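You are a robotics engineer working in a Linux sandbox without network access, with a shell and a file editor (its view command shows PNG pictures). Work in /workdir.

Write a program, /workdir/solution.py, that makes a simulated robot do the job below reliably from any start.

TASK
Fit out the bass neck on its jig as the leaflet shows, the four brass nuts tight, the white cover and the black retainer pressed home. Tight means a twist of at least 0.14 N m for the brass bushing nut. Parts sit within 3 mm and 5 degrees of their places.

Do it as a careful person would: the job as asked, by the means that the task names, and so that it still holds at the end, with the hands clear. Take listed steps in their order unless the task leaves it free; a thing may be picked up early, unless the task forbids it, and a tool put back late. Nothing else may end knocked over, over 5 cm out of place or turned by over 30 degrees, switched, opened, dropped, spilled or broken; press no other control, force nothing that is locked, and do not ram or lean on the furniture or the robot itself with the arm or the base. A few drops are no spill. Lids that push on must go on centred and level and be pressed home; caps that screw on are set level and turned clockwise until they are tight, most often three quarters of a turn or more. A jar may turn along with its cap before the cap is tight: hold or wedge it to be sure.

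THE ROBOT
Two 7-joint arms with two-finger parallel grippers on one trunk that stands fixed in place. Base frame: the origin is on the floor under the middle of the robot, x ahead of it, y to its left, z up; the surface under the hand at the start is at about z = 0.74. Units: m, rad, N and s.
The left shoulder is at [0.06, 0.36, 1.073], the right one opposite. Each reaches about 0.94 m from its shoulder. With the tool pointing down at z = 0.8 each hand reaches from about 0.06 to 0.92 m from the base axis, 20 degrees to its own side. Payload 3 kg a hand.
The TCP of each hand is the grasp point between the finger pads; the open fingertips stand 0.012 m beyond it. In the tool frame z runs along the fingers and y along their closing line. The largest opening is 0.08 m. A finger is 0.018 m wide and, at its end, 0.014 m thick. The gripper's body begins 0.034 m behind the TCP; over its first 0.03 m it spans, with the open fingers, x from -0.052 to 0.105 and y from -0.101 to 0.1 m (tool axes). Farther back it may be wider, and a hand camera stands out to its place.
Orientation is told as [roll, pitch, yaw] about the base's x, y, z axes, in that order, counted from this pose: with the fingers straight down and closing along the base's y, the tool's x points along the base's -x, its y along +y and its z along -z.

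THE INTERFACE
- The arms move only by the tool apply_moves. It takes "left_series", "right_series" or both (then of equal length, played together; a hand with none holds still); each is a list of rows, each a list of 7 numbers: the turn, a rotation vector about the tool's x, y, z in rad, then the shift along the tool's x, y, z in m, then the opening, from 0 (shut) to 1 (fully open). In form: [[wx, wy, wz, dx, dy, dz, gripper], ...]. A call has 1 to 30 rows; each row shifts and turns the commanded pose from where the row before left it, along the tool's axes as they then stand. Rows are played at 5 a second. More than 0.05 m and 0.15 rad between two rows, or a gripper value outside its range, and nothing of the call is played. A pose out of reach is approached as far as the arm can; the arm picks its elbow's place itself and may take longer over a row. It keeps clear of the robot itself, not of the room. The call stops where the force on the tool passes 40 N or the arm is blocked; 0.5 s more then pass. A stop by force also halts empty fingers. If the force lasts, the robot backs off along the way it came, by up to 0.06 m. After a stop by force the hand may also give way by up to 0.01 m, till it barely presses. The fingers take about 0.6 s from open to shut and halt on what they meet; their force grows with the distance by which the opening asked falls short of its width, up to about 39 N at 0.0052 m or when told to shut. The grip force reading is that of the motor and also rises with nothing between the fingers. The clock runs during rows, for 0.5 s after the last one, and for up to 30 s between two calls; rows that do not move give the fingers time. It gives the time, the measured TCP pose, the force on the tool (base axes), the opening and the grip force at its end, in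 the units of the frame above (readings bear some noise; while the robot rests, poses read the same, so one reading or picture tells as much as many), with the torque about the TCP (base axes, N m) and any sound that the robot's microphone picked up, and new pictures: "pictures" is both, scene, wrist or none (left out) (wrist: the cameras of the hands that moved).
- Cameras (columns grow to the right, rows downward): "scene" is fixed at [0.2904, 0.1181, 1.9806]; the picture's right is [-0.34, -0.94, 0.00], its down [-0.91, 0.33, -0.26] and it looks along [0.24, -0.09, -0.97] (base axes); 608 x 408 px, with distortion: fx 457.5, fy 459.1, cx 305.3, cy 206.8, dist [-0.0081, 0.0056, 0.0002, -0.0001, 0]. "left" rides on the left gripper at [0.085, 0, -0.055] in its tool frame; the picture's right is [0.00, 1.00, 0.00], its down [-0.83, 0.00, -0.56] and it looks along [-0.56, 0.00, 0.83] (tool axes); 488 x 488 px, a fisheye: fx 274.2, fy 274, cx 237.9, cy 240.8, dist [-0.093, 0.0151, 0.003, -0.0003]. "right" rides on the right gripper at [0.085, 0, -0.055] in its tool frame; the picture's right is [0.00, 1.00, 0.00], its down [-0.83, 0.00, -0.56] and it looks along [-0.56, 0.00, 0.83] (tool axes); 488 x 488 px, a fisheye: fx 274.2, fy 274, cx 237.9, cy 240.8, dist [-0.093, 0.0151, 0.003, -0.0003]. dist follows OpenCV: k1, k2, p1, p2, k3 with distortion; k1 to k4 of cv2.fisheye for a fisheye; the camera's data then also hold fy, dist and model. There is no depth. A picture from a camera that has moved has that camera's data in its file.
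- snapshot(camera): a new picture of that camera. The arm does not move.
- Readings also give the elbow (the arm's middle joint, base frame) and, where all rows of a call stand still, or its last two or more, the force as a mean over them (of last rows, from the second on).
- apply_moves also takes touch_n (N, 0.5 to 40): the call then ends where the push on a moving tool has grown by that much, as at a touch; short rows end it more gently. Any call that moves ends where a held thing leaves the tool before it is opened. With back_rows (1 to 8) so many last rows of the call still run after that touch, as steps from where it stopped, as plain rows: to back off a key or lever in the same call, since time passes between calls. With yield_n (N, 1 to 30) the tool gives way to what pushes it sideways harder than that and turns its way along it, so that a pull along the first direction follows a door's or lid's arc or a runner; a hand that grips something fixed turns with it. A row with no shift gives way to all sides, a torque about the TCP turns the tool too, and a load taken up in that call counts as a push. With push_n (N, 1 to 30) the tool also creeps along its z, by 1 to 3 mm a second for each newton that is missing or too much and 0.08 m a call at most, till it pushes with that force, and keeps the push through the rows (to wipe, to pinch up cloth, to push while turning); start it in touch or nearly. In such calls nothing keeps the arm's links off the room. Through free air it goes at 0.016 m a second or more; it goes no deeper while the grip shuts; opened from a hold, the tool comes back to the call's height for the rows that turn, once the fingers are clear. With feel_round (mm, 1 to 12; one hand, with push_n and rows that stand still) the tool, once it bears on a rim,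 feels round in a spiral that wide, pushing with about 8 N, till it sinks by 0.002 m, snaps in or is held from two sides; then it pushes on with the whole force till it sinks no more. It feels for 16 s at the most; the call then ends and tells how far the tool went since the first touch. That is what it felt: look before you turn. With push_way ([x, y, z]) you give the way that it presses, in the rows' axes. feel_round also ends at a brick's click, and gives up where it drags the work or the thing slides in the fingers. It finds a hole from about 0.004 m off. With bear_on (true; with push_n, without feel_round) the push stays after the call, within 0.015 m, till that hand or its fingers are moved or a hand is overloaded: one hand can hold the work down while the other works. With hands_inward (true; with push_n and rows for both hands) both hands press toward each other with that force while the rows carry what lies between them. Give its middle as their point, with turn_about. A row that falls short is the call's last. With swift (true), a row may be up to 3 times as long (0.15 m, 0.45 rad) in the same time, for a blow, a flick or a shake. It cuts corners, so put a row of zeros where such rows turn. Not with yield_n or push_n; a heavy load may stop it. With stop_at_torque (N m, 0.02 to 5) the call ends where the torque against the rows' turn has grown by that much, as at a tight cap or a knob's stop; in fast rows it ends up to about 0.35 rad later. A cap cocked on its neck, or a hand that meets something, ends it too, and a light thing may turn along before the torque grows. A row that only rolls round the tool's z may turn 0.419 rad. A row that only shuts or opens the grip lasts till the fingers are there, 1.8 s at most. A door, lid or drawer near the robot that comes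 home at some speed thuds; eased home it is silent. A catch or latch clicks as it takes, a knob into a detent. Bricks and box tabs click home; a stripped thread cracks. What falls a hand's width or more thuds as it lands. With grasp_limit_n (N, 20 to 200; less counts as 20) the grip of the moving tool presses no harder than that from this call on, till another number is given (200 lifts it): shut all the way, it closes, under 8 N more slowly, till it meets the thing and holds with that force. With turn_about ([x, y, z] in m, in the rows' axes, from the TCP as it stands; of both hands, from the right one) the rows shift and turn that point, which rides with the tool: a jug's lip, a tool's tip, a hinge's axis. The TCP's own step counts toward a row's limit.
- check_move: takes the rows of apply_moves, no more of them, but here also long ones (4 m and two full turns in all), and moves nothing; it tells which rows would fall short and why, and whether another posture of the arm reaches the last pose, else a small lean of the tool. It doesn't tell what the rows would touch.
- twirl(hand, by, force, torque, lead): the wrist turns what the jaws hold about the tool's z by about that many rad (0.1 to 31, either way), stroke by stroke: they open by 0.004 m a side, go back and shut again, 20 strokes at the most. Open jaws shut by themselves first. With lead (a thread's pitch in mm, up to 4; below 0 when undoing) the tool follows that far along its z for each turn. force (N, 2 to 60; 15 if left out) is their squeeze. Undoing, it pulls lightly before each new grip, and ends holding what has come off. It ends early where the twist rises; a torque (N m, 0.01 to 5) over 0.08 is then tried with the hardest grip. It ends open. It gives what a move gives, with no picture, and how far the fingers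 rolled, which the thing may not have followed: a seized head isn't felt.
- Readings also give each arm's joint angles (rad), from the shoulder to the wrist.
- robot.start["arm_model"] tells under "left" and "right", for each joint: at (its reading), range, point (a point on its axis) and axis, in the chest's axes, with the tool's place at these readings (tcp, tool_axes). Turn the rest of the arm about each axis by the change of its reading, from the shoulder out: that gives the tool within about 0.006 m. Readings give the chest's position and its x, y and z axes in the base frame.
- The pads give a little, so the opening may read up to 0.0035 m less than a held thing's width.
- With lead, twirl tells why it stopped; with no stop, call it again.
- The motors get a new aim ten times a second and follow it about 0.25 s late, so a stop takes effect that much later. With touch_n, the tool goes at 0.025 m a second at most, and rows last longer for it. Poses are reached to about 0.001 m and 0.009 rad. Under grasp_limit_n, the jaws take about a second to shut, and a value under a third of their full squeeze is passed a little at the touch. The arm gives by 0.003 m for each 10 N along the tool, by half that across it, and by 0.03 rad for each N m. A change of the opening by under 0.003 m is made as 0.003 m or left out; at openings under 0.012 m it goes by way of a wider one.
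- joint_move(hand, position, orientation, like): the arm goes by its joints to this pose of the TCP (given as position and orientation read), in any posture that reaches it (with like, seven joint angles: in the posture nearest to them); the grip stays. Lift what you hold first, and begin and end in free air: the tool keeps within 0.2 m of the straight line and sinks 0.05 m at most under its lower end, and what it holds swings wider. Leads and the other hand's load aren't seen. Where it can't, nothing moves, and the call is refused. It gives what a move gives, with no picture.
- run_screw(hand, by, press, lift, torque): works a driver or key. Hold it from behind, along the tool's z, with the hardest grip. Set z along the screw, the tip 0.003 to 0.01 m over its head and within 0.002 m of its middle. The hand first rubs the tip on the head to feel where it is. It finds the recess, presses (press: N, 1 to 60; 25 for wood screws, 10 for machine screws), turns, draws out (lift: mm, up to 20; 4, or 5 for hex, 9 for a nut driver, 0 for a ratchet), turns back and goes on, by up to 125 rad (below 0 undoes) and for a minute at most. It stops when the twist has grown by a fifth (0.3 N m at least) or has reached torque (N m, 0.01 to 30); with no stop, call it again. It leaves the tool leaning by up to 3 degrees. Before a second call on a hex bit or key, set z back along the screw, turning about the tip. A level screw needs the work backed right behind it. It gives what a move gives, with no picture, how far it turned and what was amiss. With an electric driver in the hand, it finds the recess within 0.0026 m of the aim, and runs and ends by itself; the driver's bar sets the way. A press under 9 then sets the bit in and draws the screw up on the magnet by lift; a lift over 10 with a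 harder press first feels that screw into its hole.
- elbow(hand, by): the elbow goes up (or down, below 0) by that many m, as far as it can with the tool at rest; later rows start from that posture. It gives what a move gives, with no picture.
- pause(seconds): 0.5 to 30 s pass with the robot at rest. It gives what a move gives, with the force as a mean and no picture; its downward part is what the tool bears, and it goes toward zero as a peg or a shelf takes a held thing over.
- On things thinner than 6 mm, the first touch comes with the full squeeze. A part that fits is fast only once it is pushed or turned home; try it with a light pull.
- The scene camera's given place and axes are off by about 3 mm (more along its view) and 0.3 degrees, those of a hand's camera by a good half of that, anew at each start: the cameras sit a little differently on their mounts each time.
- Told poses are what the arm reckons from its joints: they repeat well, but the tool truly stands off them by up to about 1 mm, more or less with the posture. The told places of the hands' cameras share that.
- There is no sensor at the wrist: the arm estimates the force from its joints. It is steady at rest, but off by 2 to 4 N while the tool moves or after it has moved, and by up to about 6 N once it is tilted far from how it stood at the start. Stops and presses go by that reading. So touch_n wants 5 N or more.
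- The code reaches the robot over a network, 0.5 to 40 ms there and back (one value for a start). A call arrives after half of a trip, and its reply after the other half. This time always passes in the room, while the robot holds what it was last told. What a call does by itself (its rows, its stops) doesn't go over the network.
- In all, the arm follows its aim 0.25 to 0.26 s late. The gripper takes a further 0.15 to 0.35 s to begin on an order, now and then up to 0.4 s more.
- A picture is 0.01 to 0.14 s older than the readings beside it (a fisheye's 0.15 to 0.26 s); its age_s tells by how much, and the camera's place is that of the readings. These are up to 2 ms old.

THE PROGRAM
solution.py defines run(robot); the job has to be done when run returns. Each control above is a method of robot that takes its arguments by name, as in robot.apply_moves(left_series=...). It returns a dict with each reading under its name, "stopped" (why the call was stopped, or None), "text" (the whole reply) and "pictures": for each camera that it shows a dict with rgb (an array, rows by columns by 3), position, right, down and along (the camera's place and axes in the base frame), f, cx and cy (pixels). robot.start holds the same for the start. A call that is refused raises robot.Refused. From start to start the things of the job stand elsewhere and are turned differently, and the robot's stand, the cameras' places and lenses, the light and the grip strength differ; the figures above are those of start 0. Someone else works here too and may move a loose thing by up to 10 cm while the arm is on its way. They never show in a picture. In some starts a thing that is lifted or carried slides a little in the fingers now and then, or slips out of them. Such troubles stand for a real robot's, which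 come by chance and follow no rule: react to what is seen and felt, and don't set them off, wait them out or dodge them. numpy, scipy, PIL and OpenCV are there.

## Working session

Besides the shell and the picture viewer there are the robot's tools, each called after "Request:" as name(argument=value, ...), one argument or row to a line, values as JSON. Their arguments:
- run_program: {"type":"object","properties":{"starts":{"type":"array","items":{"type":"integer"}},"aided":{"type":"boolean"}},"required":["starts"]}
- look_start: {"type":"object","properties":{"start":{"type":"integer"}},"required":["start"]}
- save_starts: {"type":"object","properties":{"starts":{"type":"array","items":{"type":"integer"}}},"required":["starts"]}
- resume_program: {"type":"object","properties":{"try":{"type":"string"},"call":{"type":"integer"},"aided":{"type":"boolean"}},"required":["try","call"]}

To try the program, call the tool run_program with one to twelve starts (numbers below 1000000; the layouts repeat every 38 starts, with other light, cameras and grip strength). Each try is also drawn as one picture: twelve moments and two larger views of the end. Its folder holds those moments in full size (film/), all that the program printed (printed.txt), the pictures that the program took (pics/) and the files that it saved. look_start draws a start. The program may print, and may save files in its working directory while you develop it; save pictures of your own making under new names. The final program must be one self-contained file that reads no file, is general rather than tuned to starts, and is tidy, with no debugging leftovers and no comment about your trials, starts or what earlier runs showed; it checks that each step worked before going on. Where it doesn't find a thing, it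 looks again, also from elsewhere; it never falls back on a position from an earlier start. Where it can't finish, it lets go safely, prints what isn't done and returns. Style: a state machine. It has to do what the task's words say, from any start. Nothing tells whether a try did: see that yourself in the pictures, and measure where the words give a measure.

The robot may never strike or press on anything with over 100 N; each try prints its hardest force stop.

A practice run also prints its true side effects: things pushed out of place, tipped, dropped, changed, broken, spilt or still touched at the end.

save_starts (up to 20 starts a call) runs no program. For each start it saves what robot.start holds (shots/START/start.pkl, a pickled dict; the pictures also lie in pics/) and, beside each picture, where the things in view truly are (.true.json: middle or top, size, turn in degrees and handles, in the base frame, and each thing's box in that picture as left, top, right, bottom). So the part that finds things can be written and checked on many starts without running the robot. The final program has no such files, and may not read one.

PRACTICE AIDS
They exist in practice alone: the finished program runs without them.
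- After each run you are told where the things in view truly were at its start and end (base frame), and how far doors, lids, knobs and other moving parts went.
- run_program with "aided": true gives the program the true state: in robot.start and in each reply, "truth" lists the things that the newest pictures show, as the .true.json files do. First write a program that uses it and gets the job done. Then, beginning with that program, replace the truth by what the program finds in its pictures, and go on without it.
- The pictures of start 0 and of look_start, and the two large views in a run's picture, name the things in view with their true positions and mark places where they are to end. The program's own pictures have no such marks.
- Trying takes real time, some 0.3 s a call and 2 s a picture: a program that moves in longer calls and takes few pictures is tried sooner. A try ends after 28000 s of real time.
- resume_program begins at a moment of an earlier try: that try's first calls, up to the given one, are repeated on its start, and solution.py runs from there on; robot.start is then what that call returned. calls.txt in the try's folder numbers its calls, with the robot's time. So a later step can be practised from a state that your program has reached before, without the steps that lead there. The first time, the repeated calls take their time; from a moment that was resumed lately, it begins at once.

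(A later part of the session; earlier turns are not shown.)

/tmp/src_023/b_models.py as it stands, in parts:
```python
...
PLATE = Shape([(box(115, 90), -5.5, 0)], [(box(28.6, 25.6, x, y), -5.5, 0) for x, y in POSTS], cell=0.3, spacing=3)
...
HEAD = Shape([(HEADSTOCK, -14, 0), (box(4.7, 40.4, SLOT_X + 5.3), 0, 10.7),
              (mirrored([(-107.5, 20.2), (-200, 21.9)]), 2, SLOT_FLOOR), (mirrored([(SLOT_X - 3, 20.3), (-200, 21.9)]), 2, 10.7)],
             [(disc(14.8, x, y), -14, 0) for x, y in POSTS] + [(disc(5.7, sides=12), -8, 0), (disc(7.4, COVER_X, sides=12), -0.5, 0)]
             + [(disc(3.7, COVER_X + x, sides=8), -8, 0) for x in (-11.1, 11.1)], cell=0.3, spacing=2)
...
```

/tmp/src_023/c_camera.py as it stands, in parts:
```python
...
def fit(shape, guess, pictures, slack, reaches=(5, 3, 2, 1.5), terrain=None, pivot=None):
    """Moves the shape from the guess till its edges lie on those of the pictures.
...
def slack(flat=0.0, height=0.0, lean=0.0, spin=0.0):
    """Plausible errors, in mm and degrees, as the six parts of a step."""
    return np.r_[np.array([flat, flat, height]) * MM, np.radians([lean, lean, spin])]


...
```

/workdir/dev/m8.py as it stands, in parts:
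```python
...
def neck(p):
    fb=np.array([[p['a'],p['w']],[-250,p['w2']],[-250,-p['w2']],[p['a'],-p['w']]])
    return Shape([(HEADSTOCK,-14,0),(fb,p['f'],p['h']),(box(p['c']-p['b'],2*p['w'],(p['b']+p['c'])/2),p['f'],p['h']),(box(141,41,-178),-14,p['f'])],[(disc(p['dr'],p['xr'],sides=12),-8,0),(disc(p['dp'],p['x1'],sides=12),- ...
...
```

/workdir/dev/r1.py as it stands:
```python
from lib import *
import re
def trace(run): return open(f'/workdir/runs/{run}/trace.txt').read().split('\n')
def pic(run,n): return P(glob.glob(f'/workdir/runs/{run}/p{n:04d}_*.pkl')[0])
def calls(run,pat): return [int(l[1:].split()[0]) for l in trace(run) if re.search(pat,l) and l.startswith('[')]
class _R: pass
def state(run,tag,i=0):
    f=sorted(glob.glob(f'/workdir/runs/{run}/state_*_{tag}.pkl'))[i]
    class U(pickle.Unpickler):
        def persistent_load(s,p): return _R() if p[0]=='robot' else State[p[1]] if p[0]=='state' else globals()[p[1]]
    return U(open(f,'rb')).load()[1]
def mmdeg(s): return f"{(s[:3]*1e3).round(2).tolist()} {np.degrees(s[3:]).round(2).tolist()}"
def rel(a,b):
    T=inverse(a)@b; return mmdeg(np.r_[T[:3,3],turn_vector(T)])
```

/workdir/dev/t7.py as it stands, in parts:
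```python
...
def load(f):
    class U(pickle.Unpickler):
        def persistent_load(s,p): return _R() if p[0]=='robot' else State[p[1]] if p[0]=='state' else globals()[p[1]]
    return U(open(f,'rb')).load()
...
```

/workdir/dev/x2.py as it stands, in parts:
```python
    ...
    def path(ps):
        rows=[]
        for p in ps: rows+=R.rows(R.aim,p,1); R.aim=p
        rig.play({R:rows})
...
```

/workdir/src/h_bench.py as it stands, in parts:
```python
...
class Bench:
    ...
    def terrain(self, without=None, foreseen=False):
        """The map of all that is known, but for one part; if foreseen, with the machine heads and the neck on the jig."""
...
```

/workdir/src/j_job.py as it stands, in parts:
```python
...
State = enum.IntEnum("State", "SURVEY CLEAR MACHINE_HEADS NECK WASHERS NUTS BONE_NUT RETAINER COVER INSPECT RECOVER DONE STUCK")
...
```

```bash
cd /workdir && grep -h "seen_in retainer" runs/0{19,2[0-5]}*/trace.txt | sed -E 's/.*retainer ([0-9]\/[0-9]+) (True|False) s=([0-9.]+) n=([0-9]+).*TRUE.* ([0-9]+)$/\1 \2 \3 tilt\5/; s/.*retainer ([0-9]\/[0-9]+) (False) s=([0-9.]+).*/\1 \2 \3/' | awk '{k=$2" "($4==""?"-":(substr($4,5)+0>20?"lying":"ok"))" "substr($1,1,1)"v"; a[k]=a[k]" "$3} END{for(k in a){n=split(a[k],b," "); asort(b); s=""; for(i=1;i<=n;i++) s=s" "b[i]; print k":"s}}' 2>&1 | sort | cut -c1-400 || true; sed -n 60,215p src/f_finder.py
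```

```text
False - 1v: 0.25 0.36 0.37 0.39 0.39 0.48
False - 2v: 0.38 0.38
False - 3v: 0.21 0.24 0.24 0.26 0.32 0.38
True lying 1v: 0.40 0.40 0.41 0.41 0.43 0.43 0.43 0.44 0.44 0.45 0.45 0.45 0.45 0.46 0.46 0.47 0.47 0.48 0.48 0.48 0.49 0.49 0.50
True lying 2v: 0.40 0.40 0.40
True lying 3v: 0.44 0.45 0.46 0.48
True ok 1v: 0.43 0.52 0.52 0.53 0.53 0.54 0.54 0.54 0.54 0.55 0.55 0.55 0.56 0.56 0.58 0.58 0.58 0.58 0.59 0.60 0.60 0.60 0.61 0.61 0.62 0.62 0.63 0.64 0.64 0.64 0.65 0.65 0.69 0.69 0.70 0.73 0.75
True ok 3v: 0.48 0.54 0.56 0.56 0.57 0.57 0.59 0.60 0.61 0.62 0.63 0.65 0.65 0.66 0.66 0.68 0.71
t=1158] ok [v: seen_in
t=1169] ok [v: seen_in
t=1193] ok [v: seen_in
t=1205] ok [v: seen_in
t=1237] ok [v: seen_in
t=1256] ok [v: seen_in
t=1315] ok [v: seen_in
t=1326] ok [v: seen_in
BONES = Kind("bone nut", BONE, 1, [UP, (0, 1, 0)], 180, (0.4, 1.6), (0.0, 0.35))
RETAINERS = Kind("retainer", RETAINER, 1, [UP, -UP, (0.89, 0, 0.455)], 10, (-1.2, 0.35), (-0.15, 0.3))
COVERS = Kind("cover", COVER, 1, [UP, -UP, (0, 0.6, 1), (0, -0.6, 1)], 360, (0.4, 1.7), (-0.1, 0.3))
KINDS = (HEADS, COVERS, BONES, NUTS, WASHERS, RETAINERS)

Sighting = collections.namedtuple("Sighting", "kind place score")
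SURE, LIKELY = 0.62, 0.42


def peaks(plan, values, least):
    """The places where the values are highest for 12 mm around, the highest first."""
    top = (values > least) & (values >= cv2.dilate(values, plan.disc(12 * MM)))
    return list(plan.flat[top][np.argsort(-values[top])])


def odd_spots(plan, pictures, terrain):
    """Places whose tones differ from those of the surface that should lie there."""
    level, surface = terrain.at(plan.flat), terrain.surface[terrain.cells(plan.flat)]
    even = cv2.morphologyEx(level, cv2.MORPH_GRADIENT, plan.disc(2 * MM)) < 1 * MM
    total, weights = np.zeros((2,) + level.shape, np.float32)
    for picture in pictures:
        tones, weight = plan.tones(picture, level, terrain)
        for sort in range(CLUTTER):
            mask = (weight > 0) & even & (surface == sort)
            if mask.sum() > 100:
                rest = (tones - np.median(tones[mask], 0)) / [0.3, 0.12, 0.06]
                for width in (25 * MM, 12 * MM):
                    plain = mask / (1 + (rest ** 2).sum(2)) ** 2
                    sums = cv2.GaussianBlur(np.dstack([rest * plain[..., None], plain]).astype(np.float32), (0, 0), width / plan.cell)
                    rest -= sums[..., :3] / (sums[..., 3:] + 0.02)
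                total += mask * weight * np.minimum(np.linalg.norm(rest, axis=2), 2.5)
                weights += mask * weight
    total, weights = (cv2.GaussianBlur(one, (0, 0), 4 * MM / plan.cell) for one in (total, weights))
    return peaks(plan, total / (weights + 0.15), 0.5)


def round_spots(plan, pictures, terrain):
    """Places above which a faint circle like the head of a standing retainer shows."""
    size = round(12 * MM / plan.cell)
    x, y = np.mgrid[-size:size + 1, -size:size + 1] * plan.cell
    ring = np.exp(-((np.hypot(x, y) - 9.4 * MM) / (0.7 * plan.cell)) ** 2)
    kernels = [ring * wave(2 * np.arctan2(y, x)) / ring.sum() for wave in (np.cos, np.sin)]
    found = []
    for level in (TABLE, BOARD_TOP):
        total, weights = 0, 0
        for picture in pictures:
            tones, weight = plan.tones(picture, level + 19.5 * MM, terrain)
            along, across = np.gradient(tones[..., 0])
            trust = cv2.erode(weight.astype(np.float32), np.ones((3, 3))) / (along ** 2 + across ** 2 + 0.025 ** 2)
            for wave, kernel in zip((along ** 2 - across ** 2, 2 * along * across), kernels):
                total = total + cv2.filter2D(wave * trust, -1, kernel)
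            weights = weights + cv2.filter2D(weight, -1, ring / ring.sum())
        there = (np.abs(terrain.at(plan.flat) - level) < 2 * MM) & (terrain.surface[terrain.cells(plan.flat)] != CLUTTER)
        found.append(there * total / (weights + 0.5))
    return peaks(plan, np.max(found, 0).astype(np.float32), 0.1)


def levels_near(terrain, spot, radius):
    """The heights of the surfaces round the spot, the widest first."""
    around = terrain.at(spot[:2] + radius * np.mgrid[-1:1:9j, -1:1:9j].reshape(2, -1).T)
    levels, counts = np.unique(around.round(4), return_counts=True)
    return levels[np.argsort(-counts)]


def slid(kind, middles, axes, span, pictures):
    """Slides the part sideways, in each attitude, to where its edges lie best on those of the pictures: scores, middles."""
    shape, steps = kind.shape, np.arange(-span, span + MM, max(2 * MM, span / 10))
    offsets = np.array([(x, y, 0) for x in steps for y in steps])
    score, amid = np.zeros((len(axes), len(offsets))), np.median(middles, 0)
    for picture in pictures:
        index = kind.outlines[(np.einsum("oji,oj->oi", axes, picture.eye - middles) @ SIGHT_LINES.T).argmax(1)]
        points = (shape.points[index] - shape.middle) @ axes.transpose(0, 2, 1) + middles[:, None]
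        pixels = picture.project(points)
        along = picture.project(points + 0.1 * MM * shape.ways[index] @ axes.transpose(0, 2, 1)) - pixels
        normal = np.rint(np.arctan2(along[..., 1], along[..., 0]) * 8 / math.pi + 4).astype(int) % 8
        _, rows, columns = picture.edge_maps.shape
        cells = (normal * rows * columns + np.rint(pixels) @ [1, columns]).astype(np.int32)
        shifts = (np.rint(picture.project(amid + offsets) - picture.project(amid)) @ [1, columns]).astype(np.int32)
        for column in cells.T:
            score += picture.edge_maps.take(column[:, None] + shifts, mode="clip")
    return score.max(1) / (len(pictures) * kind.outlines.shape[1]), middles + offsets[score.argmax(1)]


def guesses(kind, spot, pictures, terrain, anyhow):
    """Poses near the spot at which the part's edges would lie well on those of the pictures, the best first.

    With anyhow the part may have any attitude, and the best of a coarse choice are varied to find better ones.
    """
    shape, found, chance = kind.shape, [], np.random.default_rng(0)
    levels = levels_near(terrain, spot, 1.3 * shape.radius)
    in_pocket = kind is HEADS and np.isclose(levels_near(terrain, spot, 15 * MM), POCKET_FLOOR).any()
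    levels = [POCKET_FLOOR, PLATE_TOP] if in_pocket else levels
    for level in levels[:2]:
        axes = kind.any_attitudes if anyhow else kind.attitudes(in_pocket if kind is HEADS else len(levels) > 1)
        middles = np.r_[spot[:2], level] - ((shape.corners - shape.middle) @ axes[:, 2].T).min(0)[:, None] * UP
        scores, middles = slid(kind, middles, axes, np.clip(0.75 * shape.radius, 12 * MM, 30 * MM), pictures)
        for spread, count in ((0.12, 80), (0.06, 30)) if anyhow else ():
            best = np.repeat(np.argsort(-scores)[:count], 25)
            axes = turn(chance.normal(0, spread, (len(best), 3))) @ axes[best]
            scores, middles = slid(kind, middles[best] + chance.normal(0, 20 * MM * spread, (len(best), 1)) * UP, axes, 4 * MM, pictures)
        found += zip(scores, middles, axes)
    found.sort(key=lambda one: -one[0])
    return [pose(middle - one @ shape.middle, one) for score, middle, one in found[:300] if score > max(0.18, 0.75 * found[0][0])]


def floors_round(points, terrain, margin):
    return np.array([terrain.under(points + [x, y, 0]) for x in (-margin, margin) for y in (-margin, margin)])


def sunk(kind, place, terrain):
    """How deep the part would reach into what lies under it."""
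    points = apply(place, kind.shape.points)
    return (floors_round(points, terrain, 2.5 * MM).min(0) - points[:, 2]).max()


def overhang(kind, place, terrain):
    """How far the part's weight would lie beyond the points at which it touches what lies under it."""
    points = apply(place, kind.shape.points)
    touching = points[points[:, 2] < floors_round(points, terrain, 1.5 * MM).max(0) + 2.5 * MM]
    return ((touching - apply(place, kind.filling).mean(0))[:, :2] @ disc(2, sides=12).T).min(0, initial=1).max()


def could_stay(kind, place, terrain):
    """Whether the part is about in an attitude that it may have on level ground, or else has something to lean on."""
    points = apply(place, kind.shape.points)
    resting = np.abs(np.arccos(np.abs(kind.rests[:, 2])) - math.acos(min(abs(place[2, 2]), 1))).min() < 0.25
    return resting or floors_round(points, terrain, 3 * MM).max() > points[:, 2].min() + 2.5 * MM


def middle_of(kind, place):
    return apply(place, kind.shape.middle)


def is_level(place):
    return bool(abs(place[2, 2]) > 0.9999)


def tones_on(kind, place, pictures):
    """The tones that the pictures have where the part would be."""
    points = apply(place, kind.filling)
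    return np.vstack([picture.sample(picture.project(points), picture.tones)[picture.shows(points)] for picture in pictures])


def tones_fit(kind, place, pictures):
    """Whether the part's own tones show at that place. No part is pink like the headstock or green like the plate."""
    tones = tones_on(kind, place, pictures)
    if len(tones) < 10:
        return False
    (dim, bright), (_, warmth, greenness) = np.percentile(tones[:, 0], (40, 85)), np.median(tones, 0)
    if not -0.08 < greenness < (0.25 if kind is NUTS else 0.075):
        return False
    return bright > kind.lightness[0] and dim < kind.lightness[1] and kind.warmth[0] < warmth < kind.warmth[1]


def groove_depth(place, pictures):
    """How much darker the places of the bone nut's grooves are than the rest of that face; middling if it is hidden."""
```

```bash
cd /workdir/dev && cat > q8.py <<'E'
from r1 import *
import ast
def st(run,n):
    fs=[f for f in sorted(glob.glob(f'/workdir/runs/{run}/state_*.pkl')) if int(os.path.basename(f)[6:10])<=n]
    class U(pickle.Unpickler):
        def persistent_load(s,p): return _R() if p[0]=='robot' else State[p[1]] if p[0]=='state' else globals()[p[1]]
    return U(open(fs[-1],'rb')).load()[1]
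from r1 import _R
D=collections.defaultdict(list)
for f in sorted(glob.glob('/workdir/runs/02[0-5]_*/trace.txt')):
    kind=None; run=f.split('/')[3]
    for l in open(f):
        m=re.search(r'MOVE (.*?) \[.* (seat|spot) (\w+)>(\w+) .*lean (\d+),(\d+)',l)
        if m: kind=m.group(1) if m.group(2)=='seat' else None; ih=None; push=False; lean=int(m.group(6))
        if kind and 'inhand' in l: ih=(ast.literal_eval(re.search(r'\[[-0-9., ]*\]',l.split('inhand')[1]).group(0)),'SLID' in l,int(l[1:].split()[0]))
        if kind and ' push ' in l: push=True
        if kind and 'insert' in l and ih:
            m=re.search(r'(True|False) off (\[.*?\])',l)
            if m and not ih[1] and kind!='neck':
                p=pic(run,ih[2]); b=st(run,ih[2]).fitter.bench
                S,N=(PLATE,b.jig) if kind=='machine head' else (HEAD,b.neck.place)
                b.loose=[]
                x=fit(S,N,[p],slack(1,.3,.01,.1),(4,3,2,1.5),b.terrain())
                D[kind].append(list((x.place-N)[:3,3]*1e3)+ast.literal_eval(m.group(2))+[push,m.group(1)=='True',int(l[1:].split()[0])-ih[2],x.support,x.count,lean]+list(p.tool[:2,:3]@np.array(ih[0])))
            kind=None
pickle.dump(dict(D),open('/tmp/q8.pkl','wb'))
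np.set_printoptions(suppress=True,linewidth=150)
for k,v in D.items():
    v=np.array(v,float)
    print(k,len(v),'local',v[:,:3].mean(0).round(2),v[:,:3].std(0).round(2),'max',np.abs(v[:,:3]).max(0).round(1),'supp',np.percentile(v[:,9],(0,10,50)).round(2),'n',np.percentile(v[:,10],(0,10,50)))
    hard=(v[:,6]>0)|(v[:,7]==0)
    print('  |local| easy',np.linalg.norm(v[~hard,:2],axis=1).mean().round(2),'hard',np.linalg.norm(v[hard,:2],axis=1).mean().round(2) if hard.any() else None)
    if hard.any(): print(v[hard][:,[0,1,3,4,7,9,11,12,13]].round(1))
E
python3 q8.py
```

```text
machine head 100 local [-0.08 -0.09 -0.11] [0.23 0.36 0.2 ] max [0.6 1.4 0.9] supp [0.42 0.49 0.63] n [190.  253.9 308.5]
  |local| easy 0.28 hard 0.49
[[ 0.1  0.1  0.1 -0.8  1.   0.8  0.  -0.1  0.3]
 [-0.2 -0.1 -0.7 -0.3  1.   0.7  0.  -0.1  0.2]
 [ 0.1 -1.4  2.6 -1.4  1.   0.5  0.   0.3 -0.4]
 [ 0.1 -0.2 -0.4 -1.5  1.   0.5  0.   0.1  0.6]
 [-0.5 -0.1 -0.5  0.7  1.   0.6  5.  -0.1  0.1]
 [-0.  -0.4 -1.  -0.8  1.   0.7  0.  -0.2  0.1]
 [-0.4 -0.2 -0.7 -1.3  1.   0.6  5.   0.4  0.3]
 [-0.2 -1.2 -0.8 -1.7  1.   0.7  0.  -0.1  0.2]
 [-0.4 -1.4 -0.3 -1.9  1.   0.6  0.   0.1  0.6]
 [-0.4 -1.  -1.1 -0.8  1.   0.6  0.   0.6  1.4]
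 [-0.3 -1.3 -0.2 -1.1  1.   0.6  5.   0.  -0.3]
 [-0.4 -0.  -0.8 -0.6  1.   0.7  0.  -0.3 -0.7]
 [-0.3  0.1 -0.8 -1.3  1.   0.7  0.   0.1  0.2]
 [ 0.5 -0.1  0.3 -1.2  1.   0.7  0.  -0.3 -0.3]
 [ 0.   0.1 -0.8 -1.3  1.   0.7  0.  -0.   0.2]
 [ 0.3 -0.1 -0.2 -1.2  1.   0.8  0.   0.   0.3]
 [-0.2  0.  -0.4 -0.4  1.   0.7  0.  -0.1 -0.2]
 [ 0.   0.   0.8 -0.8  0.   0.6  0.  -0.8  2.5]
 [-0.4 -0.3 -1.2 -1.4  1.   0.6  0.   0.1  0.4]
 [ 0.1 -0.2 -0.5 -0.9  1.   0.6  0.  -0.1  0.4]
 [ 0.1 -0.1 -0.5 -2.7  1.   0.6  0.  -0.1 -0.3]
 [-0.4  0.6 -1.  -0.   1.   0.6  0.  -0.1  0.2]
 [ 0.1 -0.2  0.3  0.2  1.   0.7  0.  -0.  -0. ]
 [ 0.2  0.1 -1.1 -1.2  1.   0.7  0.   0.3 -0.1]
 [-0.4  0.1 -0.7 -0.6  1.   0.6  0.   0.1  0.3]
 [ 0.1 -0.2  0.1 -1.6  1.   0.7  0.   0.1  0.4]
 [ 0.1  0.3 -0.3 -1.2  1.   0.6  0.  -0.   0.6]]
washer 73 local [ 0.01 -0.1   0.09] [0.34 0.22 0.28] max [1.1 0.6 1. ] supp [0.54 0.6  0.67] n [145.  261.2 375. ]
  |local| easy 0.36 hard None
brass nut 86 local [-0.07 -0.04  0.09] [0.25 0.32 0.24] max [0.6 1.2 0.6] supp [0.54 0.6  0.68] n [197.  243.  363.5]
  |local| easy 0.36 hard 0.27
[[-0.3 -0.   0.9 -0.3  0.   0.7  0.   0.1  0.4]
 [-0.2 -0.1  0.7  0.8  0.   0.7  0.  -0.2 -0.1]
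 [-0.2 -0.1  0.3 -0.1  0.   0.7  0.  -0.   0.1]
 [-0.3 -0.   1.5  0.9  0.   0.7  0.   0.5  1.1]
 [-0.1  0.2  1.   0.6  0.   0.7  0.  -0.1  0. ]
 [-0.2 -0.2  1.   0.6  0.   0.7  0.   0.1  0.3]]
bone nut 18 local [-0.36 -0.06  0.43] [0.31 0.27 0.21] max [0.9 0.7 1. ] supp [0.5  0.54 0.59] n [561.  567.8 598.5]
  |local| easy 0.5 hard 0.48
[[-0.7 -0.1 -1.3 -2.   1.   0.7  0.   0.4  0.2]
 [-0.2  0.1 -0.4  0.6  1.   0.6  0.   0.2  0. ]]
retainer 21 local [ 0.18  0.15 -0.  ] [0.49 0.57 0.17] max [2.2 1.8 0.6] supp [0.48 0.61 0.68] n [148. 225. 264.]
  |local| easy 0.45 hard 1.02
[[-0.3 -0.2  0.1  0.7  1.   0.7  0.   0.2  0.8]
 [ 0.2  0.1  2.  -1.8  0.   0.7  0.   0.2  0.6]
 [ 2.2  1.2 -0.1  2.3  0.   0.7  0.  -0.   0.1]]
cover 15 local [ 0.06 -0.37  0.19] [0.24 0.31 0.39] max [0.5 0.9 1. ] supp [0.5  0.5  0.55] n [239.  257.8 316. ]
  |local| easy 0.5 hard 0.46
[[-0.4 -0.4  1.3  0.7  1.   0.8  0.   0.1 -0.2]
 [-0.1 -0.3 -0.7 -2.4  1.   0.7  0.   0.3 -0.6]
 [-0.  -0.6 -0.6 -0.3  1.   0.7  0.   0.3 -0.5]
 [ 0.  -0.3  1.   1.5  1.   0.5 10.   0.1  0. ]
 [ 0.5  0.  -0.1 -1.6  1.   0.7  0.  -0.4 -0.7]]
```

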